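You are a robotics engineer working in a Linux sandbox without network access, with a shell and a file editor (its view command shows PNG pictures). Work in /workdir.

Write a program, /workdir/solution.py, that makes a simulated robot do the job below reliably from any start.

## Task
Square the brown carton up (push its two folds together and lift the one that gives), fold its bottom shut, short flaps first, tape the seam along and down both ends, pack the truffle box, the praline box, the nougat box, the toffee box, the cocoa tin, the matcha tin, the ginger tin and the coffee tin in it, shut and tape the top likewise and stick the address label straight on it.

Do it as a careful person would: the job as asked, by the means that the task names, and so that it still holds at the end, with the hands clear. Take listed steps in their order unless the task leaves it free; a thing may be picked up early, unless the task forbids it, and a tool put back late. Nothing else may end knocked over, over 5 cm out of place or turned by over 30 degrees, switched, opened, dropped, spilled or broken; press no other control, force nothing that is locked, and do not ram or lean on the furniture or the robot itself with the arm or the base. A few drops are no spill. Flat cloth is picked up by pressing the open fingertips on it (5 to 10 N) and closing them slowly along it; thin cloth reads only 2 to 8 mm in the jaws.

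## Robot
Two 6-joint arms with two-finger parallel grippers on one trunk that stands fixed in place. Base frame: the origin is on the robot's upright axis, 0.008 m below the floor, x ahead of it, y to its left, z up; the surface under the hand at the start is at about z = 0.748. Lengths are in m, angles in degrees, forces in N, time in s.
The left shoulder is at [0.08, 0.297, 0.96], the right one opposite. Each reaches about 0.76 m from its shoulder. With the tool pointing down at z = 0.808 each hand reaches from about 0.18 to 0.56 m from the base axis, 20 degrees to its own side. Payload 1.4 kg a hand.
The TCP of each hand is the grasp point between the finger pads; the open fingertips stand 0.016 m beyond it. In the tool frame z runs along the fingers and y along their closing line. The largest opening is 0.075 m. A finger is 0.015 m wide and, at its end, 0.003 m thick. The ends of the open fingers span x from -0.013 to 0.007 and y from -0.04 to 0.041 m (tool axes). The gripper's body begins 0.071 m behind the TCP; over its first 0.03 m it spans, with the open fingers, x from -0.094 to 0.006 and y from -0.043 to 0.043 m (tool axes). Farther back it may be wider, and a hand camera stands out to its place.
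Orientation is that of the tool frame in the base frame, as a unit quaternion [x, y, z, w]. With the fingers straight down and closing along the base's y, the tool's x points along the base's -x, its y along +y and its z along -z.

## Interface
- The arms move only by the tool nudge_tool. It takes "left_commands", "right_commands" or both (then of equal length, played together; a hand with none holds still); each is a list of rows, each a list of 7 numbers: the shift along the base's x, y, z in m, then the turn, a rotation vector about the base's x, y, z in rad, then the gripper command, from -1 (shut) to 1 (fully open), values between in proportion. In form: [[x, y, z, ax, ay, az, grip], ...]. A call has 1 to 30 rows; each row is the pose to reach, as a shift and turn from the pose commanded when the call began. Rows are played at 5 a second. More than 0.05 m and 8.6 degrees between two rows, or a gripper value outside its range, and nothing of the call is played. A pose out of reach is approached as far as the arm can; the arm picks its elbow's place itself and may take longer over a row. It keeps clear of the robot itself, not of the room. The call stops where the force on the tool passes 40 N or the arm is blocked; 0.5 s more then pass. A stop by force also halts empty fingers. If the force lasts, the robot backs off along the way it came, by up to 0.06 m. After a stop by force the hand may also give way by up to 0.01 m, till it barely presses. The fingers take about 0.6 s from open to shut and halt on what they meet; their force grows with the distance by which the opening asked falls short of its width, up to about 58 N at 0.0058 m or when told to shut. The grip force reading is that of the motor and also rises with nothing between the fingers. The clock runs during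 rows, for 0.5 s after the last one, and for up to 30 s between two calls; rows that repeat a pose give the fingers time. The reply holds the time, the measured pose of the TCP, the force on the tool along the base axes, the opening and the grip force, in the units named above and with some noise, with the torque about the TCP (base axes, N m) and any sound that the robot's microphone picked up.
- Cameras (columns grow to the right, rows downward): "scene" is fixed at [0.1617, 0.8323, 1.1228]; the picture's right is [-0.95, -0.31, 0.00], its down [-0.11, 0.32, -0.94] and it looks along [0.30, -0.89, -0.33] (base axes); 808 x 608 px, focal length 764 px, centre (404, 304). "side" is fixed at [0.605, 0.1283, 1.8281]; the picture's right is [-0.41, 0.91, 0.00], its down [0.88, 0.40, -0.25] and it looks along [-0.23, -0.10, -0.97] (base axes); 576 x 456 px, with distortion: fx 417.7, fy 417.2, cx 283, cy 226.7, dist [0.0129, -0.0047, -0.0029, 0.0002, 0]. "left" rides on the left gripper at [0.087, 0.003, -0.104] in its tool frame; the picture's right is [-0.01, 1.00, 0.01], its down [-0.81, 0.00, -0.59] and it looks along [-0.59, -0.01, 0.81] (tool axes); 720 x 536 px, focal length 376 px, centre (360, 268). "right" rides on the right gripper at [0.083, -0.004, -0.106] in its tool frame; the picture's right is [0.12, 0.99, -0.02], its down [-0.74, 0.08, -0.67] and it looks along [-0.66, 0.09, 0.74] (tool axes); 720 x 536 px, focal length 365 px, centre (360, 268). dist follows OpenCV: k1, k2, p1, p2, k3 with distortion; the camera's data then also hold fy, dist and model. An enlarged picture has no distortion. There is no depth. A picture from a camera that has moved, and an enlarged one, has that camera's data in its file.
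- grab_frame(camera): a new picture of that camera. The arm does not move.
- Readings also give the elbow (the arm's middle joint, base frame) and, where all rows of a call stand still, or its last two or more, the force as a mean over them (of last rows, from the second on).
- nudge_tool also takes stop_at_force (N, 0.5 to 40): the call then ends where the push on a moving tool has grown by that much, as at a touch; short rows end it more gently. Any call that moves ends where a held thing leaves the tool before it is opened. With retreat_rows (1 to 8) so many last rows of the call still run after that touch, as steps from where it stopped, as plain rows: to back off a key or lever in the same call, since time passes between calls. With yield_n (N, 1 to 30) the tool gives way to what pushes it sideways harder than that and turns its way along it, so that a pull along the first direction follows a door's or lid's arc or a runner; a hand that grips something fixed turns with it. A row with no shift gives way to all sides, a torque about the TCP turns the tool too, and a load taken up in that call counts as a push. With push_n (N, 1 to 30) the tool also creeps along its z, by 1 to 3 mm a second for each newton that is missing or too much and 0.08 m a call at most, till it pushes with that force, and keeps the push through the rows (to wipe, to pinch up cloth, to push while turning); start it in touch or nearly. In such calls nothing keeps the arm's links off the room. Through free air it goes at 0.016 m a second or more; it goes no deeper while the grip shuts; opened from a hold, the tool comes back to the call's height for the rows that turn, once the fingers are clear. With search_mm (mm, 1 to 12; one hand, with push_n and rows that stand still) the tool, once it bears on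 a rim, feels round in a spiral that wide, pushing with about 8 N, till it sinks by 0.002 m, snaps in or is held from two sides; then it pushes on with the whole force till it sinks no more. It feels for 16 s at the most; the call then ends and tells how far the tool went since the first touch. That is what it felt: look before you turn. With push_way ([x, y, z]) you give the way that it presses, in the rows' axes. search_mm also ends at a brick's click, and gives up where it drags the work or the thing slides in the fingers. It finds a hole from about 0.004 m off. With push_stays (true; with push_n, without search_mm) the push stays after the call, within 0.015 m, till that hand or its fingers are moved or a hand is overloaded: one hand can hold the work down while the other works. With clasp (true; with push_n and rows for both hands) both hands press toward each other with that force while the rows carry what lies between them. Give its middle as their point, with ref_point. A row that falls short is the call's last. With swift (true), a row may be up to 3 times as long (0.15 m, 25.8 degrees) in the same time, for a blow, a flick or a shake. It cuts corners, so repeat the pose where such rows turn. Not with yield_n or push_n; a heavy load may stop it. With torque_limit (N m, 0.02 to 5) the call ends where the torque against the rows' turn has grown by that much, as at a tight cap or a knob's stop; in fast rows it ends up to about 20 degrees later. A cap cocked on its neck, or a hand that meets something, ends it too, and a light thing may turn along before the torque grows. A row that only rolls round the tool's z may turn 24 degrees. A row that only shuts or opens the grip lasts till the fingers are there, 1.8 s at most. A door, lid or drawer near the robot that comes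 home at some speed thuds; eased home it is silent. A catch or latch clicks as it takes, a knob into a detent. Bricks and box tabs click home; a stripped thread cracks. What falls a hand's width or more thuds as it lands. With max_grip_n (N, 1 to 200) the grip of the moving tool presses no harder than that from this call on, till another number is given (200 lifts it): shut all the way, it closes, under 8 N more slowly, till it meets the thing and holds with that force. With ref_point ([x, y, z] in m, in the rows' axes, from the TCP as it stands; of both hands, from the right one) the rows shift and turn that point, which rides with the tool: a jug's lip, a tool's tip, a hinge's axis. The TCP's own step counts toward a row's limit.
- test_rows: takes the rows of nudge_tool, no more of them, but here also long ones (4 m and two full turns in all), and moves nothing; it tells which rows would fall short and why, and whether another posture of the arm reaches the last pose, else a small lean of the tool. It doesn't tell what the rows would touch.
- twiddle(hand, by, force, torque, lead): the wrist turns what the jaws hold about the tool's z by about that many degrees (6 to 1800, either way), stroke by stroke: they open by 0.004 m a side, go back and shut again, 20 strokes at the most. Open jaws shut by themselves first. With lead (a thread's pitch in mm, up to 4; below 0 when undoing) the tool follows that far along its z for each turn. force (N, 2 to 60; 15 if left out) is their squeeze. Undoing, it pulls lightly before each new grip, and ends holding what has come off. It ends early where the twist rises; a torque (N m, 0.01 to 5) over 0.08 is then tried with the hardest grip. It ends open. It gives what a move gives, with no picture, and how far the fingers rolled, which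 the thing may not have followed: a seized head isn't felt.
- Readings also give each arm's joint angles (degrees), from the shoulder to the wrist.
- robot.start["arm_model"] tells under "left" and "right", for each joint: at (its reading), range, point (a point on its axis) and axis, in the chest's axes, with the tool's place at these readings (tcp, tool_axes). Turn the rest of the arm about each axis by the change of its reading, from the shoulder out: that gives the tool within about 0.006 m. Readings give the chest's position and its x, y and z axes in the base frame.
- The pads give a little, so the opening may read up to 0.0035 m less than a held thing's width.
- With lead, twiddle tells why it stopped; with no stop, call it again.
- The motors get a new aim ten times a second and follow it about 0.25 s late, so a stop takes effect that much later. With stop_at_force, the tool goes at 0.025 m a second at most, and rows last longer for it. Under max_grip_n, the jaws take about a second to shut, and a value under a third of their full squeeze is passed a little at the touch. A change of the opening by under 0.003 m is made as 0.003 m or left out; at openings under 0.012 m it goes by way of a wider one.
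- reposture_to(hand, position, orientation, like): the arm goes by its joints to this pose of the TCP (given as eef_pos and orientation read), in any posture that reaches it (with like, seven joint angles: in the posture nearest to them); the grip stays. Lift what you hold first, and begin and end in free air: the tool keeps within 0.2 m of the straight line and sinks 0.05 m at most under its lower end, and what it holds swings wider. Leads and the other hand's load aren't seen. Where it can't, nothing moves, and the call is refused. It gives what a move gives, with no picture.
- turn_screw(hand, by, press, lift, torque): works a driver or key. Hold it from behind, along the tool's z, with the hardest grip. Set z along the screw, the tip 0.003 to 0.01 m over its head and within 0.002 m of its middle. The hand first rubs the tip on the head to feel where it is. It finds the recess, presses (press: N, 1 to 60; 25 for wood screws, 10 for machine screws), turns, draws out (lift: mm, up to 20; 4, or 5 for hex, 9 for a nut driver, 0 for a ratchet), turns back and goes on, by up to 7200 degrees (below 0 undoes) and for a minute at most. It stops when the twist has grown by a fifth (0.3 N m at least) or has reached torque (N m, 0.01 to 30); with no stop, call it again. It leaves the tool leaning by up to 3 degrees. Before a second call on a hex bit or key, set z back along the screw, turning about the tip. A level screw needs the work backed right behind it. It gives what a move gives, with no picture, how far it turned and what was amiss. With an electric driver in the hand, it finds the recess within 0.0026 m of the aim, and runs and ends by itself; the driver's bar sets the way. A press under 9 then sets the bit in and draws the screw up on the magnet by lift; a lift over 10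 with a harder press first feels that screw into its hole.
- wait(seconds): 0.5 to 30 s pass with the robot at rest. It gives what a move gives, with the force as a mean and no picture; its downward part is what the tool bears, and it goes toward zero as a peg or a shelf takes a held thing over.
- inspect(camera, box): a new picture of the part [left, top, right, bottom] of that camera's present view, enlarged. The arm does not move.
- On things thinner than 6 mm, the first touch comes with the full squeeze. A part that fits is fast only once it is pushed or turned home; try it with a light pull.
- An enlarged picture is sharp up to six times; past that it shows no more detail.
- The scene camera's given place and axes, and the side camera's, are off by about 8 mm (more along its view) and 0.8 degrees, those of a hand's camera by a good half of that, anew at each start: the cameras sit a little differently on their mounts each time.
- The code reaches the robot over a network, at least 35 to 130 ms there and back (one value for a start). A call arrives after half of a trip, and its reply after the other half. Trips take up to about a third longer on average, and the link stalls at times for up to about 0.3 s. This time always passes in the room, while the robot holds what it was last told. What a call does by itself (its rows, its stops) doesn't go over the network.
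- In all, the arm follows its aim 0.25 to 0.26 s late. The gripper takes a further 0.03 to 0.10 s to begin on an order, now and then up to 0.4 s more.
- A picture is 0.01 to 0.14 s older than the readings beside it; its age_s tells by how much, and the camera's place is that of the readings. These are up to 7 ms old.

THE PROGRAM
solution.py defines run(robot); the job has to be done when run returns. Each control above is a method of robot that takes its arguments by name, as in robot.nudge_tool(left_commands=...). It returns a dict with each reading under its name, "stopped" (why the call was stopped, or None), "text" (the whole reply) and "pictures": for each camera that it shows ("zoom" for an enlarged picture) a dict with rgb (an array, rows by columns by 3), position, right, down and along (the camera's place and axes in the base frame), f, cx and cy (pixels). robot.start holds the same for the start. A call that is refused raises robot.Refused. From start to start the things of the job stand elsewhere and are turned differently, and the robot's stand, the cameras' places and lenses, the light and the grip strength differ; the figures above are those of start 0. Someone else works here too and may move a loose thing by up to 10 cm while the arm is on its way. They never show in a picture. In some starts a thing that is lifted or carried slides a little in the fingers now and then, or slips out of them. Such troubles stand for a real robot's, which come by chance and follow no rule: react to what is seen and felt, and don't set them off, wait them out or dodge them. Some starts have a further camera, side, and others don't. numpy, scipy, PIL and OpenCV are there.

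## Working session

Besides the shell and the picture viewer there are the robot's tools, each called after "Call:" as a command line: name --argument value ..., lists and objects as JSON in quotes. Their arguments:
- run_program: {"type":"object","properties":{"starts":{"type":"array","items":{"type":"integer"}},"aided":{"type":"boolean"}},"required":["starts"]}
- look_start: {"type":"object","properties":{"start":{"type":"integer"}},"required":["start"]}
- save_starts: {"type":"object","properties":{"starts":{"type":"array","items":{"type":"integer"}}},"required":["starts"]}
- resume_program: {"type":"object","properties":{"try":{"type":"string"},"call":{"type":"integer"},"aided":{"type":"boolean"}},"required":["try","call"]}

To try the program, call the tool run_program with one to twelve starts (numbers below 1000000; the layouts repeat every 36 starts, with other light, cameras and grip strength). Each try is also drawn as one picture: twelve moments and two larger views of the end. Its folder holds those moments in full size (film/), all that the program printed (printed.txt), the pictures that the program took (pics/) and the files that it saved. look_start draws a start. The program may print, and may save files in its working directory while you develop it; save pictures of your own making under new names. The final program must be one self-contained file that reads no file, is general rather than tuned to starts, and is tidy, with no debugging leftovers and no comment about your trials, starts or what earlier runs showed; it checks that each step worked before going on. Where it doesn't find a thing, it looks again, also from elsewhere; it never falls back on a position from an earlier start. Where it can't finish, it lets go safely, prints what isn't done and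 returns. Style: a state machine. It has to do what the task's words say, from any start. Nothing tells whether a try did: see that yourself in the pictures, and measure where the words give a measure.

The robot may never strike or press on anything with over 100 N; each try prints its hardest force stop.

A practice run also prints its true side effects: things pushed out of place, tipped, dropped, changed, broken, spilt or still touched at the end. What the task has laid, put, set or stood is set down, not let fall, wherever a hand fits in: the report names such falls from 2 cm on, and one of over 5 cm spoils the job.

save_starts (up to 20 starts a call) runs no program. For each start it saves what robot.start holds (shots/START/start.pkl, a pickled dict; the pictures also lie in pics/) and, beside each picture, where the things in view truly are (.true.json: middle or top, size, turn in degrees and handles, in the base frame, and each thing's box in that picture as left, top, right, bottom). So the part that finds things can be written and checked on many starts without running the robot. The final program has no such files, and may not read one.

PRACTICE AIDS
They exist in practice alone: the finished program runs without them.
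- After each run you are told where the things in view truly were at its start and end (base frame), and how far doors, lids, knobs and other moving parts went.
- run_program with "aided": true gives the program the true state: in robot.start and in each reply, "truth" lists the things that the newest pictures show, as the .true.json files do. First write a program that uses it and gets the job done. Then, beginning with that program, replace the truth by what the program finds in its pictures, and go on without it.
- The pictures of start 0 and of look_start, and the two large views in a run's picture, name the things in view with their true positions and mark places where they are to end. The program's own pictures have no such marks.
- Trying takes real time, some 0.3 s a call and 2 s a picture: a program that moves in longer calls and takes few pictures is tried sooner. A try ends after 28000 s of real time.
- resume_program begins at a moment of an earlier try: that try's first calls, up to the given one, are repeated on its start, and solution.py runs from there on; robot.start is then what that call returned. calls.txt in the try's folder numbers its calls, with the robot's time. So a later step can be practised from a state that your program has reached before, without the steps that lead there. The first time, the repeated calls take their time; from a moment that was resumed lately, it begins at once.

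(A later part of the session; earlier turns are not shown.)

```bash
cd /workdir && cat src/5_carton.py src/7_cell.py src/91_job.py
```

```text
# ---------------------------------------------------------------- the carton

LONG, SHORT, WALL, FLAP, BOARD, SLOT = .23, .16, .101, .08, .0035, .0043
ENDS, SIDES = ('right', 'left'), ('front', 'back')


class Carton:
    """The carton. Its frame lies amid the hinges of the open end, z out of that end, x toward the right wall."""

    def __init__(self, pose=Pose(), corner=90, closed=False, folds=None):
        self.pose, self.corner, self.closed = pose, corner, closed
        self.folds = dict.fromkeys(ENDS + SIDES, 0) | (folds or {})
        self.depth = WALL + (BOARD if closed else FLAP)

    def changed(self, pose=None, corner=None, **folds):
        return Carton(pose or self.pose, corner or self.corner, self.closed, self.folds | folds)

    def placed(self, foot, yaw, lying=False):
        """On the table with the middle of its walls over a point: open end up, or lying on its front wall."""
        if not lying:
            return self.changed(flat(foot + Z * self.depth, yaw))
        R = rot(Z, yaw) @ rot(X, 90)
        return self.changed(Pose(foot + Z * (BOARD + SHORT / 2 * sin(self.corner)) + R[:, 2] * WALL / 2, R))

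    def facing(self, yaw):
        """The same standing carton, with its walls named so that its frame is turned about this far."""
        if abs(wrap(self.pose.yaw - yaw)) < 90:
            return self
        return self.changed(self.pose @ flat((0, 0, 0), 180), **dict(zip(ENDS[::-1] + SIDES[::-1], self.folds.values())))

    @property
    def lying(self):
        return self.pose.R[2, 2] < .7

    @property
    def middle(self):
        return self.pose @ vec(0, 0, -WALL / 2)

    @property
    def foot(self):
        return vec(*self.middle[:2], self.points()[:, 2].min())

    def points(self):
        """Points all over the room that it takes."""
        u, v, w = np.mgrid[-.5:.5:8j, -.5:.5:6j, -self.depth:FLAP * cos(min(self.folds.values())):8j].reshape(3, -1)
        return self.pose @ np.column_stack([u * (LONG + 2 * BOARD) + v * SHORT * cos(self.corner),
                                            v * (SHORT * sin(self.corner) + 2 * BOARD), w])

    def hinge(self, side):
        """Frame on the middle of a flap's hinge, x out of the wall, and half the hinge's length."""
        across, sign = heading(self.corner), 1 if side in ('right', 'back') else -1
        if side in SIDES:
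            return self.pose @ flat(sign * across * SHORT / 2, sign * 90), LONG / 2
        return self.pose @ flat(vec(sign * LONG / 2, 0, -BOARD), self.corner - sign * 90), SHORT / 2

    def flap(self, side, fold):
        """Frame on the middle of the hinge: z toward the flap's free edge, x out of its outer face."""
        return self.hinge(side)[0] @ Pose(R=rot(Y, -fold))

    def blocks(self, without=()):
        blocks = []
        for side, fold in self.folds.items():
            hinge, half = self.hinge(side)
            blocks.append(Block(hinge @ Pose((BOARD / 2, 0, -self.depth / 2)), (BOARD / 2, half, self.depth / 2)))
            if side not in without:
                blocks.append(Block(self.flap(side, fold) @ Pose((BOARD / 2, 0, FLAP / 2)), (BOARD / 2, half, FLAP / 2)))
        return blocks

    def solids(self):
        solids = []
        for side, fold in self.folds.items():
            hinge, half = self.hinge(side)
            height, sheet = WALL - 2 * BOARD * (side in ENDS), oblong(0, BOARD, SLOT - half, half - SLOT)
            far = hinge @ Pose((0, 0, -height), rot(X, 180) @ rot(Y, -90 * self.closed))
            solids += [Solid(hinge, oblong(0, BOARD, -half, half), -height, 0, BROWN),
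                       Solid(hinge @ Pose(R=rot(Y, -fold)), sheet, 0, FLAP, BROWN, fold < 75),
                       Solid(far, sheet, 0, FLAP, BROWN, not self.closed)]
        return solids


# ---------------------------------------------------------------- knowing where things are

TABLE_ABOUT = .745


def check(condition, trouble):
    if not condition:
        raise Trouble(trouble)


def spread(Q, first, count):
    """So many postures that differ most from each other, in a short order."""
    chosen = [first]
    for _ in range(count):
        chosen.append(Q[np.min([np.linalg.norm((Q - q) * (1, 1, 1, 1, 1.3, .6), axis=1) for q in chosen], 0).argmax()])
    order = [chosen.pop(0)]
    while chosen:
        order.append(chosen.pop(int(np.argmin([np.abs(q - order[-1]).max() for q in chosen]))))
    return order[1:]


def raised(arm, yaw, lean=0, out=.27, z=1.):
    """A pose well above the table, at a bearing from the arm's base."""
    return Pose(vec(*arm.chain.base[:2], z) + heading(yaw) * out, rot(Z, yaw) @ rot(Y, -lean) @ DOWN)


class Cell(Rig):
    """The robot, with what it has seen of the things around it."""

    def __init__(self, robot):
        super().__init__(robot, robot.start['arm_model'])
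        self.goods, self.gun, self.feeder, self.card = all_goods(), Gun('tape gun'), Feeder('label feeder'), Card('card')
        self.table, self.carton, self.likely, self.views, self.scene_error = None, None, [], [], np.zeros(6)
        self.mounts = {arm: View(robot.start['pictures'][arm.name], [], arm).mount for arm in self.arms}

    def loose(self):
        """The things that stand on the table and may be put elsewhere."""
        things = [good for good in self.goods if not good.packed] + [self.gun]
        return [thing for thing in things if thing.pose and thing not in (self.left.held, self.right.held)]

    def fixed(self):
        return [block for thing in (self.table, self.feeder, self.card) if thing.pose for block in thing.blocks()]

    def blocks(self, *without):
        return self.fixed() + [block for thing in self.loose() + [self.carton] if thing not in without for block in thing.blocks()]

    def look(self, arm=None):
        """A new picture from a hand's camera, or from the scene camera."""
        camera = arm.name if arm else 'scene'
        view = View(self.call('grab_frame', camera=camera)['pictures'][camera], self.arms, arm)
        if not arm:
            view.pose = view.given @ twist(self.scene_error)
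        return view

    def viewpoints(self, arm, target, distances, blocks, steep=.5):
        """Postures in which the hand's camera sees a point over its fingers."""
        mount = self.mounts[arm]
        sight = mount.R @ unit(vec(0, -.25, 1))
        R = ATTITUDES[(ATTITUDES @ sight)[:, 2] < -steep]
        P = np.vstack([target - R @ (mount.p + sight * distance) for distance in distances])
        Q, margin = arm.chain.solve_all(P, np.tile(R, (len(distances), 1, 1)))
        Q = Q[margin > 10]
        Q = Q[self.space(arm, blocks, Arm.FULL, False).gaps(Q) > .018] if len(Q) else Q
        check(len(Q), f'the {arm.name} hand finds no place to look from')
        return Q

    def overview(self):
        """Pictures of the whole table."""
        views, low = [], [Block(Pose((.6, 0, TABLE_ABOUT)), (.45, .9, .11))]
        for how in [(yaw, 0, .3, 1.) for yaw in (35, 0, -35)] + [(yaw, 15, .32, 1.08) for yaw in (-30, -5, 25)]:
            self.travel({arm: raised(arm, *how) for arm in self.arms}, low, Arm.FULL)
            views += [self.look(arm) for arm in self.arms]
        return views + [self.look()], low

    def calibrate(self):
        """Find the flat carton, look at it from many postures and work out the errors of arms and cameras from that."""
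        views, low = self.overview()
        brown, sheet = votes(views, BROWN, TABLE_ABOUT), oblong(-1, 1, -1, 1) * (LONG + SHORT, WALL + 2 * FLAP) / 2
        place, yaw, score = seek([(brown, filled(sheet * .95), 1), (brown, border(sheet * 1.12), -.5)], range(-150, -29, 3))
        check(score > .5, 'the flat carton is not in sight')
        low += [Block(Pose((place[0] + .37, 0, .9)), (.2, .6, .17)), Block(Pose((.5, 0, 1)), (.5, .015, .5))]
        tours = [spread(self.viewpoints(arm, place + vec(0, arm.side * .06, TABLE_ABOUT), (.26, .31, .36), low, .55), arm.q, 8)
                 for arm in self.arms]
        for postures in zip(*tours):
            self.travel({arm: arm.chain.pose(q) for arm, q in zip(self.arms, postures)}, low[:2])
            views += [self.look(arm) for arm in self.arms]

        def cameras(x):
            errors = dict(zip(self.arms, x[4:34].reshape(2, -1)))
            return [v.arm.camera(v.read_q, v.mount, errors[v.arm]) if v.arm else v.given @ twist(x[34:]) for v in views]

        flat_carton, doubt = Carton(corner=2), np.r_[np.radians([1, .7, .7, 2, 2, 3]), np.repeat([.007, .004, .007], 3)]
        fit = Fit(lambda x: flat_carton.placed(x[:3], x[3], True).solids(), np.r_[place[:2], TABLE_ABOUT, yaw, np.zeros(36)],
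                  np.r_[.03, .03, .015, 5, doubt, doubt, .006, .006, [.012] * 4], views, (45, 30, 18, 10, 6, 4, 3), 16, cameras)
        check(fit.share > .5, 'the pictures of the flat carton do not agree')
        for arm, errors in zip(self.arms, fit.x[4:34].reshape(2, -1)):
            arm.calibrate(errors)
        for view, pose in zip(views, cameras(fit.x)):
            view.pose = pose
        self.scene_error, self.carton = fit.x[34:], flat_carton.placed(fit.x[:3], fit.x[3], True)
        self.table = Table(views, fit.x[2])
        return views

    def find(self, thing, views):
        allowed = self.table.inside(CELLS) > -.03
        for other in self.loose():
            if other is not thing and isinstance(thing, Good):
                allowed &= np.min([block.distance(CELLS + Z * (self.table.z + .02)) for block in other.blocks()], 0) > .012
        return thing.find(views, self.table.z, allowed)

    def search(self, thing, arm, around):
        """Look for a thing from several sides."""
        views = []
        for q in spread(self.viewpoints(arm, around, (.32, .4), self.blocks()), arm.q, 4):
            self.move(arm, arm.chain.pose(q), Arm.FULL)
            views += [self.look(arm)] + [self.look()] * (not views)
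            if len(views) > 2 and self.find(thing, views):
                return
        raise Trouble(f'the {thing.name} is not to be found')

    def confirm(self, thing, arm):
        """Measure a thing from the hand that is about to take it. Returns how it lies against where it was thought to."""
        thought = thing.pose
        if not thing.refine([self.look(arm)], thought):
            self.search(thing, arm, thought.p)
            raise Moved(f'the {thing.name} was not where it had been')
        if norm(thing.pose.p - thought.p) > .015 or angle(thing.pose.R, thought.R) > 12:
            raise Moved(f'the {thing.name} has shifted')
        return thing.pose @ thought.inv()

    def fit_carton(self, views, guess):
        """The carton near a guess, and the share of its edges that the pictures bear out."""
        def carton(x):
            return guess.changed(None, x[4], **dict(zip(guess.folds, x[5:]))).placed(x[:3], x[3], guess.lying)

        fit = Fit(lambda x: carton(x).solids(), [*guess.middle[:2], self.table.z, guess.pose.yaw, guess.corner, *guess.folds.values()],
                  [.02, .02, .002, 8, .01 if guess.closed else 12, 6, 6, 6, 6], views, (36, 24, 16, 10, 6, 4, 3))
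        return fit.share, carton(fit.x)

    def seek_carton(self, views):
        """Guesses of the carton anywhere on the table, standing or lying."""
        carton, guesses = self.carton, []
        for lying, corner in ((False, 90), (True, 90)) if carton.closed else ((False, 75), (True, 75), (True, 35), (True, 3)):
            model = carton.changed(None, corner).placed(vec(0, 0, 0), 0, lying)
            high = model.points().max(0)
            brown, outline = votes(views, BROWN, self.table.z + high[2] * .6), oblong(-1, 1, -1, 1) * high[:2]
            for yaws in np.arange(-180, 0, 6).reshape(3, -1):
                place, yaw, _ = seek([(brown, filled(outline * .85), 1), (brown, border(outline * 1.2), -.5)], yaws,
                                     self.table.inside(CELLS) > 0)
                guesses.append(model.placed(place + Z * self.table.z, carton.pose.yaw + wrap(yaw - carton.pose.yaw, 180), lying))
        return guesses

    def see_carton(self, *others):
        """Look at the carton from both sides and measure it, beginning at the thought state and at other likely ones."""
        target, arms = self.carton.points().mean(0), [arm for arm in self.arms if not arm.held]
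        blocks = self.blocks() + [Block(Pose((.5, np.clip(target[1], -.08, .08), 1)), (.5, .03, .5))]
        for outward in (-5, 20):
            goals = {}
            for arm in arms:
                Q, usual = self.viewpoints(arm, target, (.36, .42), blocks), arm.solve(raised(arm, arm.side * outward, 20, .3, 1.1))[0]
                goals[arm] = arm.chain.pose(Q[np.linalg.norm((Q - usual) * (2, 1, 1, 1, 1, .5), axis=1).argmin()])
            self.travel(goals, self.blocks(), Arm.FULL)
            views = [self.look(arm) for arm in arms] + [self.look()]
            fits = [self.fit_carton(views, guess) for guess in (self.carton, *others)]
            if max(share for share, _ in fits) < .55:
                fits += [self.fit_carton(views, guess) for guess in self.seek_carton(views)]
            share, carton = max(fits, key=lambda fit: fit[0])
            if share > .42:
                self.carton, self.views = carton, views
                return carton
        raise Trouble('the carton is not to be made out')

    def confirm_carton(self):
        """With the hands where they are, make sure that the carton has stayed in its place. Returns it as it is seen."""
        views = [self.look(arm) for arm in self.arms if arm.held is not self.gun] + [self.look()]
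        share, carton = self.fit_carton(views, self.carton)
        if share < .3 or np.abs(carton.points() - self.carton.points())[:, :2].max() > .014:
            raise Moved('the carton has shifted')
        return carton.placed(vec(*carton.foot[:2], self.table.z), carton.pose.yaw, carton.lying)

    def move(self, arm, pose, opening=None, swept=None):
        """Bring one hand to a pose. The other one makes way if it is idle."""
        other, goals = self.other(arm), {arm: pose}
        swept = swept or arm.balls(arm.solve(pose)[0], arm.hand(opening))
        if not other.busy and gap_between(swept, other.balls())[0] < .02:
            goals[other] = raised(other, other.side * 35)
        self.travel(goals, self.blocks(), {arm: opening})

    def approach(self, *steps, opening=None):
        """Bring hands to where their steps begin."""
        if len(steps) == 1:
            self.move(steps[0].arm, steps[0].aims[0].pose, opening, steps[0].swept)
        else:
            self.travel({step.arm: step.aims[0].pose for step in steps}, self.blocks(), opening)
        self.settle(*(step.arm for step in steps))


# ---------------------------------------------------------------- the job

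class Job(Worker):
    """The state machine. Each state does one step, or finds it done, and names the next state."""
    STEPS = ('squaring the carton', 'folding its bottom', 'taping its bottom', 'packing the goods', 'folding its top',
             'taping its top', 'sticking the label on', 'putting the tape gun back')

    def __init__(self, robot):
        super().__init__(robot)
        self.state, self.done, self.visits, self.failures = 'survey', 0, Counter(), Counter()
        self.creased, self.jams = set(), 0

    def observe(self):
        likely, self.likely = self.likely, []
        return self.see_carton(*likely)

    @property
    def place(self):
        """Where the carton is to stand for the step at hand."""
        return self.places[np.clip(self.done - 2, 0, 2)]

    def set_right(self, fitness):
        """Slide the carton back to its place if it has strayed too far. Tells whether it had."""
        strayed = fitness(self.carton) < .35 * fitness(self.place)
        if strayed:
            if self.right.held:
                self.lay_gun(self.gun.pose)
            self.slide(self.carton.placed(self.place.foot, self.place.pose.yaw))
            self.observe()
        return strayed

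    def survey(self):
        views = self.calibrate()
        missing = [thing for thing in [self.card, self.feeder, self.gun, *self.goods] if not self.find(thing, views)]
        for thing in missing:
            arm = self.left if isinstance(thing, Good) else self.right
            if thing is not self.card:
                self.search(thing, arm, self.carton.foot + vec(.05, arm.side * .33, 0))
        return 'prepare'

    def prepare(self):
        """While the carton lies flat, put the gun and the goods out of the way of the work."""
        self.places = [self.work_place(Carton(closed=closed), packing) for closed, packing in ((False, False), (True, True), (True, False))]
        zone = self.course()
        self.reserved = np.vstack([zone, zone_of(*self.places, wider=.06)])
        if self.make_room(zone):
            return 'prepare'
        if not self.gun_turned:
            self.turn_gun(zone)
        return 'square'

    def square(self):
        carton = self.observe()
        if not carton.lying or carton.corner > 45:
            return 'stand'
        self.open_up(1 + .25 * min(self.failures['square', 0], 2))
        return 'square'

    def stand(self):
        """Bring the carton upright and square to where it can be shut."""
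        carton = self.carton
        if carton.lying and carton.corner < 45:
            return 'square'
        if not carton.lying and abs(carton.corner - 90) < 6 and self.fit_for_shutting(carton) > .5 * self.fit_for_shutting(self.place):
            self.done, self.creased, self.jams = max(self.done, 1), set(), 0
            return 'fold'
        if carton.lying or carton.closed or not self.true_up(self.place):
            self.carry_toward(self.place)
        self.observe()
        return 'stand'

    def fold(self):
        carton = self.carton
        if carton.lying:
            return 'stand'
        if self.set_right(self.fit_for_shutting):
            return 'fold'
        standing = [side for side, fold in carton.folds.items() if fold < (45 if side in ENDS else 32)]
        fresh = [side for side in ENDS if side not in self.creased and side not in standing]
        if standing and standing[0] in ENDS:
            self.bend(standing[0])
        elif fresh:
            self.crease(fresh[0], .012 if carton.closed or self.jams else .017)
            self.creased.add(fresh[0])
        elif not standing:
            self.done = 5 if carton.closed else 2
            return 'tape'
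        elif not self.bend(standing[0]):
            self.creased, self.jams = set(), self.jams + 1
        self.observe()
        return 'fold'

    def tape(self):
        if self.set_right(self.fit_for_taping):
            return 'tape'
        if not self.right.held:
            self.make_room(zone_of(taping_plan().best(self.right, self.carton.pose, self.fixed())))
            if self.gun_step(self.gun.pose, True).merit <= 0:
                self.turn_gun()
            self.take_gun(True)
        self.roll_tape()
        carton = self.observe()
        check(min(carton.folds[side] for side in SIDES) > 78, 'the tape does not hold the flaps')
        self.done = 6 if carton.closed else 3
        return 'lay_gun_down'

    def lay_gun_down(self):
        if self.right.held:
            self.lay_gun(self.gun.pose)
        return 'label' if self.carton.closed else 'gather'

    def gather(self):
        """Fetch the far goods while the carton is not in the arm's way."""
        far = [good for good in self.by_distance(self.goods) if norm((good.pose.p - self.left.chain.base)[:2]) > .52]
        if not far:
            return 'turn_over'
        self.shift_good(far[0], zone_of(self.place, wider=.02))
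        return 'gather'

    def turn_over(self):
        if self.observe().closed:
            return 'set_up'
        self.tip_over(self.place)
        return 'turn_over'

    def set_up(self):
        """Bring the carton, open end up, to where it can be packed."""
        if not self.carton.lying and self.fit_for_packing(self.carton) > .65 * self.fit_for_packing(self.place):
            return 'pack'
        self.carry_toward(self.place)
        self.observe()
        return 'set_up'

    def pack(self):
        waiting = [good for good in self.goods if not good.packed]
        if not waiting:
            self.done = 4
            self.observe()
            return 'stand'
        place = PLACES[-len(waiting)]
        goods = self.by_distance(good for good in waiting if isinstance(good, place[0]))
        merits = {tilt: self.packing(self.carton, place, tilt).merit for tilt in tilts(place)}
        if max(merits.values()) <= 0:
            return 'set_up'
        choices = [(merit, (good, tilt)) for tilt, merit in merits.items() if merit > .6 * max(merits.values()) for good in goods]
        choice = pick_best(choices, lambda choice, least: self.picking(*choice, OFF_MIDDLE, least=max(least, .3)).merit)
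        if choice:
            self.stow(choice[0], place, choice[1])
        else:
            self.shift_good(goods[0])
        return 'pack'

    def return_gun(self):
        if norm(self.gun.pose.p - self.gun_home.p) < .04 and angle(self.gun.pose.R, self.gun_home.R) < 23:
            self.done = 8
            return 'clear_hands'
        pose, merit = self.home_for_gun(self.carton)
        if merit > .3:
            self.take_gun(False)
            self.lay_gun(pose)
            self.confirm(self.gun, self.right)
        else:
            self.slide(self.sliding_goal(self.observe(), lambda goal, _: self.home_for_gun(goal)[1] * 1.5))
            self.observe()
        return 'return_gun'

    def label(self):
        merit, *how = self.labelling(self.observe())
        if merit < (.1 if self.visits['label', self.done] > 2 else .4):
            self.slide(self.sliding_goal(self.carton, lambda goal, least: self.labelling(goal, least)[0]))
            return 'label'
        self.stick_label(*how)
        carton, label = self.observe(), Label('label')
        check(label.refine(self.views, carton.pose @ how[3]), 'the label is not on the carton')
        if abs(wrap(label.pose.yaw - carton.pose.yaw, 180)) > 8:
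            print('The label is stuck on askew.')
        self.done = 7
        return 'return_gun'

    def clear_hands(self):
        self.travel({arm: raised(arm, arm.side * 30) for arm in self.arms}, self.blocks(), Arm.FULL)
        return None

    def recover(self):
        """Take all force off, let go of what is not carried, and draw back."""
        for arm in self.arms:
            arm.aim, arm.bias, arm.busy = Aim(arm.pose), np.zeros(6), False
            if arm.held and arm.width < arm.held.WIDTHS[0]:
                arm.held = None
        self.go({arm: arm.aim.exerting(opening=None if arm.held else min(arm.width + .02, Arm.FULL)) for arm in self.arms}, hold=2)
        for arm in self.arms:
            start, rise = arm.aim.pose, max(TABLE_ABOUT + .22 - arm.aim.pose.p[2], 0)
            way = list(takewhile(lambda pose: arm.reach(pose) > 0, (start.back(.02) + Z * z for z in np.linspace(0, rise, 9))))
            if way and rise:
                self.go({arm: way}, speed=.07)
        if self.left.held:
            self.set_good_aside()
        if self.table:
            self.observe()

    def step(self):
        key = self.state, self.done
        self.visits[key] += 1
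        try:
            self.state = getattr(self, self.state)()
        except Trouble as trouble:
            print(f'{self.state}: {trouble}')
            self.failures[key] += 1
            self.recover()
        check(self.failures[key] < 6 and self.visits[key] < 30, 'no headway')

    def run(self):
        try:
            while self.state:
                self.step()
        except Trouble as trouble:
            print(f'Stopped in the state {self.state}: {trouble}')
        if self.done < len(self.STEPS):
            print('Not done:', ', '.join(self.STEPS[self.done:]))


def run(robot):
    Job(robot).run()
```

```bash
cd /workdir && cat src/8_moving.py
```

```text
# ---------------------------------------------------------------- moving things about

def gap_to(points, radii, blocks):
    return min((block.distance(points) - radii).min() for block in blocks)


def zone_of(*parts, wider=0.):
    """Balls (x, y, z, radius) for the room that cartons and steps take."""
    return np.vstack([np.column_stack([part.swept[0][0], part.swept[1] - .02]) if isinstance(part, Step)
                      else np.pad(part.points(), ((0, 0), (0, 1)), constant_values=.008 + wider) for part in parts])


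def between(a, b, share, lift=0.):
    """The carton part of the way from one rest to another, with its lowest edge so high over the table."""
    yaw, roll = a.pose.yaw + wrap(b.pose.yaw - a.pose.yaw) * share, 90 * (a.lying + (int(b.lying) - a.lying) * share)
    carton = a.changed(tip_at(a.middle + (b.middle - a.middle) * share, rot(Z, yaw) @ rot(X, roll), vec(0, 0, -WALL / 2)))
    return a.changed(carton.pose + Z * (a.foot[2] + lift - carton.foot[2]))


class Mover(Cell):
    """Takes, carries and puts down the goods, the gun and the carton."""

    def __init__(self, robot):
        super().__init__(robot)
        self.gun_home, self.gun_turned, self.places, self.reserved = None, False, [], NOWHERE

    def grid(self, xs, ys, step=.02):
        points = np.array([(x, y, self.table.z) for x in np.arange(*xs, step) for y in np.arange(*ys, step)])
        return points[self.table.inside(points) > 0]

    def surroundings(self):
        """What the carton and the hands have to keep clear of; the goods can be put aside."""
        return self.fixed() + (self.gun.blocks() if self.gun_turned and not self.right.held else [])

    def room_for(self, carton):
        points = carton.points()
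        return min((self.table.inside(points).min() + .035) / .04, gap_to(points, 0, self.surroundings()[1:] + ROBOT) / .025, 1)

    def in_the_way(self, zone):
        return [thing for thing in self.loose() if gap_to(zone[:, :3], zone[:, 3], thing.blocks()) < .008]

    def by_distance(self, things):
        return sorted(things, key=lambda thing: norm(thing.pose.p - self.left.chain.base))

    def make_room(self, zone):
        """Put aside whatever stands in a zone. Tells whether there was any."""
        things = self.in_the_way(zone)
        for thing in self.by_distance(things):
            if thing is self.gun:
                self.turn_gun(zone)
            else:
                self.shift_good(thing, zone)
        return bool(things)

    def grasp(self, thing, step, opening, force):
        arm = step.arm
        self.approach(step, opening=opening)
        slip = self.confirm(thing, arm)
        above, there = (aim.within(slip) for aim in step.aims)
        self.go({arm: [above, there]}, speed=.07, hold=1)
        self.settle(arm, tolerance=.002, tries=3)
        check(norm(arm.lag()) < .007, f'the hand does not get down to the {thing.name}')
        self.jaws(arm, 0, hold=5, max_grip_n=force)
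        check(thing.WIDTHS[0] < arm.width < thing.WIDTHS[1], f'the {thing.name} is not in the jaws')
        arm.held, arm.grip = thing, thing.pose.inv() @ there.pose

    def lift(self, arm):
        self.back_off({arm: Z * .04 - arm.aim.pose.R[:, 2] * .015}, .06)
        check(arm.width > arm.held.WIDTHS[0], f'the {arm.held.name} slipped from the jaws')

    def lower(self, step):
        """Bring what a hand holds down along a step, until it rests."""
        arm = step.arm
        self.go({arm: [*step.aims[1:-1], step.aims[-1] + Z * .007]}, speed=.08, hold=1)
        if arm.lag()[2] < -.011:
            self.go({arm: step.aims[-2::-1]})
            raise Trouble(f'something lies where the {arm.held.name} is to go')
        self.settle(arm, tries=2)
        self.go({arm: step.aims[-1].exerting(-Z * (arm.held.WEIGHT + .8))}, speed=.03, hold=1)

    def release(self, arm, opening):
        thing, pose = arm.held, arm.pose @ arm.grip.inv()
        thing.pose, arm.held = flat((*pose.p[:2], self.table.z), pose.yaw), None
        self.go({arm: arm.aim.exerting(opening=opening)}, hold=3)

    def put_down(self, step, opening):
        self.approach(step)
        self.lower(step)
        self.release(step.arm, opening)
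        self.go({step.arm: step.aims[0]})

    # the goods

    def picking(self, good, tilt, short=0., askew=False, least=0.):
        return picking_plan(isinstance(good, Box), tilt, short, askew).best(self.left, good.pose, self.blocks(good), None, least)

    def take_good(self, good, step):
        askew = isinstance(good, Box) and abs(wrap(bearing(step.aims[1].pose.R[:, 1]) - good.pose.yaw, 90)) > 5
        self.grasp(good, step, Arm.FULL if askew else .064, 10)

    def shift_good(self, good, zone=NOWHERE):
        """Put a good where it is handy and out of the way. One that the hand barely reaches is first drawn nearer."""
        grips = [(1 - tilt / 100 - short * 15, (tilt, short)) for tilt in (0, 15, 30, 40, 48, 53, 57, 59) for short in (0, .007, .013)]
        grip, arm = pick_best(grips, lambda grip, least: self.picking(good, *grip, True, least).merit), self.left
        check(grip, f'the hand cannot get at the {good.name}')
        self.take_good(good, self.picking(good, *grip, True))
        if grip[0] > 50 or grip[1] > .01:
            self.go({arm: arm.aim + unit((arm.chain.base - good.pose.p) * (1, 1, 0)) * .06}, speed=.04, hold=1)
            self.release(arm, Arm.FULL)
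            self.back_off({arm: Z * .05})
        else:
            self.lift(arm)
            self.set_good_aside(zone)

    def set_good_aside(self, zone=NOWHERE):
        arm, blocks, spots = self.left, self.blocks(), self.grid((.2, .66), (-.1, .75), .015)
        far = np.linalg.norm((spots - arm.chain.base)[:, :2], axis=1)
        free = np.min([block.distance(spots + Z * .02) for block in blocks[1:] + ROBOT], 0)
        worth = np.min([(free - .036) / .03, (self.table.inside(spots) - .035) / .02, (self.clearance(zone)(spots) - .044) / .02], 0)
        worth = np.clip(worth, 0, 1) * (1 - (np.abs(far - .35) / .14) ** 2) * np.clip((self.clearance(self.reserved)(spots) - .03) / .025, .4, 1)
        plan = Plan([(0, [Aim(flat((0, 0, z), yaw) @ arm.grip) for z in (.05, 0)]) for yaw in range(0, 360, 15)], .064)
        spot = pick_best(zip(worth, spots), lambda spot, least: plan.best(arm, Pose(spot), blocks, None, least).merit)
        check(spot is not None, f'there is no room to put the {arm.held.name} aside')
        self.put_down(plan.best(arm, Pose(spot), blocks), min(arm.width + .018, Arm.FULL))

    def clearance(self, zone):
        """A function that tells how far points on the table are from the low part of a zone."""
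        free, origin = np.ones(CELLS.shape[:2], np.uint8), CELLS[0, 0, :2]
        for x, y, _, radius in (zone[zone[:, 2] - zone[:, 3] < self.table.z + .08] - (*origin, 0, 0)) / CELL:
            cv2.circle(free, (round(y), round(x)), round(radius), 0, -1)
        far = cv2.distanceTransform(free, cv2.DIST_L2, 5) * CELL
        return lambda points: far[tuple(np.moveaxis(np.clip((points[..., :2] - origin) / CELL + .5, 0, vec(*far.shape) - 1).astype(int), -1, 0))]

    # the tape gun

    def gun_step(self, pose, reverse, cartons=()):
        return gun_plan(reverse).best(self.right, pose, self.blocks(self.gun) + [block for carton in cartons for block in carton.blocks()])

    def take_gun(self, reverse):
        step = self.gun_step(self.gun.pose, reverse)
        check(step.merit > 0, 'the hand cannot get at the tape gun')
        self.grasp(self.gun, step, .045, 200)
        self.gun_home = self.gun_home or self.gun.pose
        self.lift(self.right)

    def nudge_gun(self):
        """Push the gun ahead until the hand has room at its handle."""
        arm, gun = self.right, self.gun
        far = next((far for far in (.02, .03, .04, .05, .06, .08) if self.gun_step(gun.pose @ Pose(X * (far - .008)), False).merit > .3), None)
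        step = nudging_plan(far).best(arm, gun.pose, self.blocks(gun)) if far else Step()
        check(step.merit > 0, 'the hand cannot get at the tape gun')
        self.approach(step, opening=0)
        slip = self.confirm(gun, arm)
        self.gun_home = self.gun_home or gun.pose
        _, behind, ahead = (aim.within(slip) for aim in step.aims)
        self.go({arm: [behind, ahead.exerting(gun.pose.R[:, 0] * 2)]}, speed=.04, hold=1)
        self.settle(arm, tolerance=.004, tries=1)
        gun.pose = gun.pose @ Pose(X * far)
        self.back_off({arm: Z * .06 - gun.pose.R[:, 0] * .02})
        if not gun.refine([self.look(arm)], gun.pose):
            self.search(gun, arm, gun.pose.p)

    def gun_spot(self, zone, grips):
        """A free place for the gun in which the hand reaches it with these grips."""
        blocks, gun, choices = self.blocks(self.gun)[1:] + ROBOT, self.gun, []
        handles, needed, wanted = self.grid((.16, .6), (-.8, .1), .015), self.clearance(zone), self.clearance(self.reserved)
        for yaw in range(-180, 180, 8):
            R = rot(Z, yaw)
            places = handles - R @ vec(-.03, 0, 0)
            reach = np.min([self.right.chain.solve_all(places + R @ grip.p + Z * z, np.tile(R @ grip.R, (len(places), 1, 1)))[1]
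                            for grip in map(gun_grip, grips) for z in (0, .06)], 0)
            places, reach = places[reach > 4], reach[reach > 4]
            centres = places[:, None] + gun.BALLS[:, :3] @ R.T
            free = np.min([(block.distance(centres) - gun.BALLS[:, 3]).min(1) for block in blocks], 0)
            worth = np.min([np.minimum(reach / 16, 1), (free - .004) / .02, (self.table.inside(centres[:, :15]).min(1) - .01) / .03,
                            ((needed(centres) - gun.BALLS[:, 3]).min(1) - .012) / .025], 0)
            worth *= np.clip((wanted(centres) - gun.BALLS[:, 3]).min(1) / .025, .3, 1)
            worth *= 1 - np.linalg.norm(places - gun.pose.p, axis=1) * .4 - (places[:, 1] + .8) * .4
            choices += [(w, Pose(place, R)) for w, place in zip(worth, places) if w > 0]
        return pick_best(choices, lambda pose, _: min(self.gun_step(pose, reverse, self.places).merit for reverse in grips))

    def turn_gun(self, zone=NOWHERE):
        """Lay the gun where it can be taken either way round, or at least out of the way."""
        turned = self.gun_spot(zone, (False, True))
        spot = turned or self.gun_spot(zone, (False,))
        check(spot, 'there is no room to lay the tape gun')
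        if self.gun_step(self.gun.pose, False).merit < .1:
            self.nudge_gun()
        self.take_gun(False)
        self.lay_gun(spot)
        self.gun_turned = bool(turned)

    def home_for_gun(self, carton):
        """The gun's own place, or one close by that the hand has more room at, and its merit with the carton here."""
        blocks, column = self.fixed() + carton.blocks(), [Block(flat(carton.foot, carton.pose.yaw), (LONG / 2, SHORT / 2, 1))]

        def merit(pose, least=0.):
            balls = self.gun.balls(pose)
            room = min(gap_to(balls[:, :3], balls[:, 3], column) / .04, gap_to(balls[:, :3], balls[:, 3], blocks[1:]) / .01)
            return min(room, gun_plan(False).best(self.right, pose, blocks, None, least).merit) if room > least else 0

        pose = pick_best([(1 - norm((x, y)) * 20 - abs(turn) / 50, self.gun_home @ flat((x, y, 0), turn)) for x, y, turn in product(
            (-.01, 0, .01, .02, .03), (-.01, 0, .01), (-16, -8, 0, 8, 16))], merit, .6)
        return pose, merit(pose) if pose else 0

    def lay_gun(self, pose):
        arm = self.right
        self.put_down(Step(1, arm, [Aim(pose @ arm.grip + Z * z) for z in (.045, 0)], arm.hand()), .045)

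    # the carton

    def carrying(self, carton, goal, least=0.):
        """The best pinch of a flap by which the carton gets to a goal, and the carton on that way."""
        leads = (20, 20, 20, 20, 16, 10, 0) if carton.lying else (0,) * 5
        shares = np.linspace(0, 1, len(leads))
        stages = [between(carton, goal, share, .008 * carton.lying * (0 < share < 1)) for share in shares]
        blocks, frames = self.surroundings(), [stage.pose for stage in stages[:1] + stages]
        room = min(min(gap_to(stage.points(), 0, blocks[1:] + ROBOT) for stage in stages[1:]) / .015, 1)
        if room <= least:
            return Step(), stages
        step = finest(pinch_plan(side, round(carton.corner), leads).best(arm, frames, blocks, None, least)
                      for arm in self.arms for side in (('back',) if carton.lying else SIDES + ENDS * carton.closed)
                      if abs(carton.folds[side]) < 25)
        step.merit = min(step.merit, room)
        return step, stages

    def goal_toward(self, carton, target):
        """Where to stand the carton next: at the target if one carry gets it there, else as near as can be."""
        choices = [(1 - abs(wrap(yaw - carton.pose.yaw)) / 900, (target.foot, yaw)) for yaw in (target.pose.yaw, target.pose.yaw + 180)]
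        choices += [(.45 - norm(foot - target.foot) - abs(wrap(yaw - target.pose.yaw, 180)) / 500, (foot, yaw))
                    for foot in self.grid((.28, .58), (-.2, .2), .04) for yaw in carton.pose.yaw + np.arange(-60, 61, 20)]

        def merit(choice, least):
            goal = carton.placed(*choice)
            room = self.room_for(goal)
            return room if room <= least else min(room, self.carrying(carton, goal, least)[0].merit)

        choice = pick_best(choices, merit, .7)
        return choice and carton.placed(*choice)

    def fit_for_standing(self, carton, target, least=0.):
        """How well a lying carton can be stood up, at best right at the target."""
        goals = ((1, target.foot, target.pose.yaw), (.7, carton.foot + carton.pose.R[:, 2] * .03, carton.pose.yaw))
        return max(worth * self.carrying(carton, carton.placed(foot, yaw), least)[0].merit for worth, foot, yaw in goals)

    def sliding(self, start, goal, least=0.):
        frames = [flat(carton.foot, carton.pose.yaw) for carton in (between(start, goal, share) for share in (0, 0, 0, 0, .25, .5, .75, 1))]
        blocks = self.table.blocks(.011) + self.surroundings()[1:]
        shape = round(start.corner), start.lying, start.closed, *(round(fold / 45) * 45 for fold in start.folds.values())
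        return [sliding_plan(arm.side, *shape).best(arm, frames, blocks, None, least) for arm in self.arms]

    def sliding_goal(self, start, fitness):
        """The nearest place that is fit, to which both hands can slide the carton."""
        def merit(choice, least):
            goal = start.placed(*choice, start.lying)
            value = self.room_for(goal)
            if value > least:
                value = min(value, fitness(goal, least))
            return min(value, *(step.merit * 1.5 for step in self.sliding(start, goal, least / 1.5))) if value > least else value

        choice = pick_best([(1 - norm(foot - start.foot) * 2 - abs(turn) / 150, (foot, start.pose.yaw + turn))
                            for foot in self.grid((.34, .56), (-.16, .2), .03) for turn in (-30, -15, 0, 15)], merit, .6)
        check(choice, 'there is no room to slide the carton to')
        return start.placed(*choice, start.lying)

    def next_rest(self, carton, target):
        """Where the carton goes next on its way to a target, and the steps and stages of that move."""
        if carton.lying and self.fit_for_standing(carton, target) < .4:
            goal = self.sliding_goal(carton, lambda goal, least: self.fit_for_standing(goal, target, least))
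            return goal, self.sliding(carton, goal), [between(carton, goal, share) for share in (.3, .6, 1)]
        goal = self.goal_toward(carton, target)
        check(goal, 'the hands cannot carry the carton from where it is')
        step, stages = self.carrying(carton, goal)
        return goal, [step], stages[1:]

    def slide(self, goal):
        """Take the carton between both hands and slide it over the table."""
        steps = self.sliding(self.carton, goal)
        check(min(step.merit for step in steps) > 0, 'the hands cannot slide the carton')
        self.make_room(zone_of(*steps, goal, between(self.carton, goal, .5)))
        self.approach(*steps, opening=0)
        self.confirm_carton()
        self.carton, self.likely = goal, [self.carton]
        self.go({step.arm: step.aims[1:4] for step in steps}, speed=.04, hold=1)
        self.go({step.arm: step.aims[4:] for step in steps}, speed=.05, spin=15, hold=1)
        self.back_off({arm: -goal.pose.R[:, 0] * arm.side * .025 + Z * .01 for arm in self.arms})

    def pinch(self, *steps):
        self.approach(*steps, opening=.045)
        self.confirm_carton()
        self.go({step.arm: step.aims[1] for step in steps}, speed=.06, hold=1)
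        self.settle(*(step.arm for step in steps), tolerance=.003)
        for step in steps:
            self.jaws(step.arm, 0, hold=4, max_grip_n=200)
            check(step.arm.width < .008, 'the flap is not in the jaws')

    def unpinch(self, *arms):
        self.go({arm: arm.aim.exerting(opening=.035) for arm in arms}, hold=3)
        self.back_off({arm: Z * .02 - arm.aim.pose.R[:, 2] * .025 for arm in arms}, .06)

    def carry_toward(self, target):
        """Take the carton by a flap and stand it at the target, or else bring it nearer to that."""
        goal, steps, stages = self.next_rest(self.carton, target)
        if goal.lying:
            return self.slide(goal)
        step, = steps
        self.make_room(zone_of(step, *stages))
        self.pinch(step)
        self.carton, self.likely = goal.facing(target.pose.yaw), [self.carton]
        stopped = self.go({step.arm: step.aims[2:]}, speed=.07, spin=20, hold=2)
        self.settle(step.arm, tolerance=.004, tries=1)
        self.unpinch(step.arm)
        check(not stopped, f'the carton was not carried all the way: {stopped}')
```

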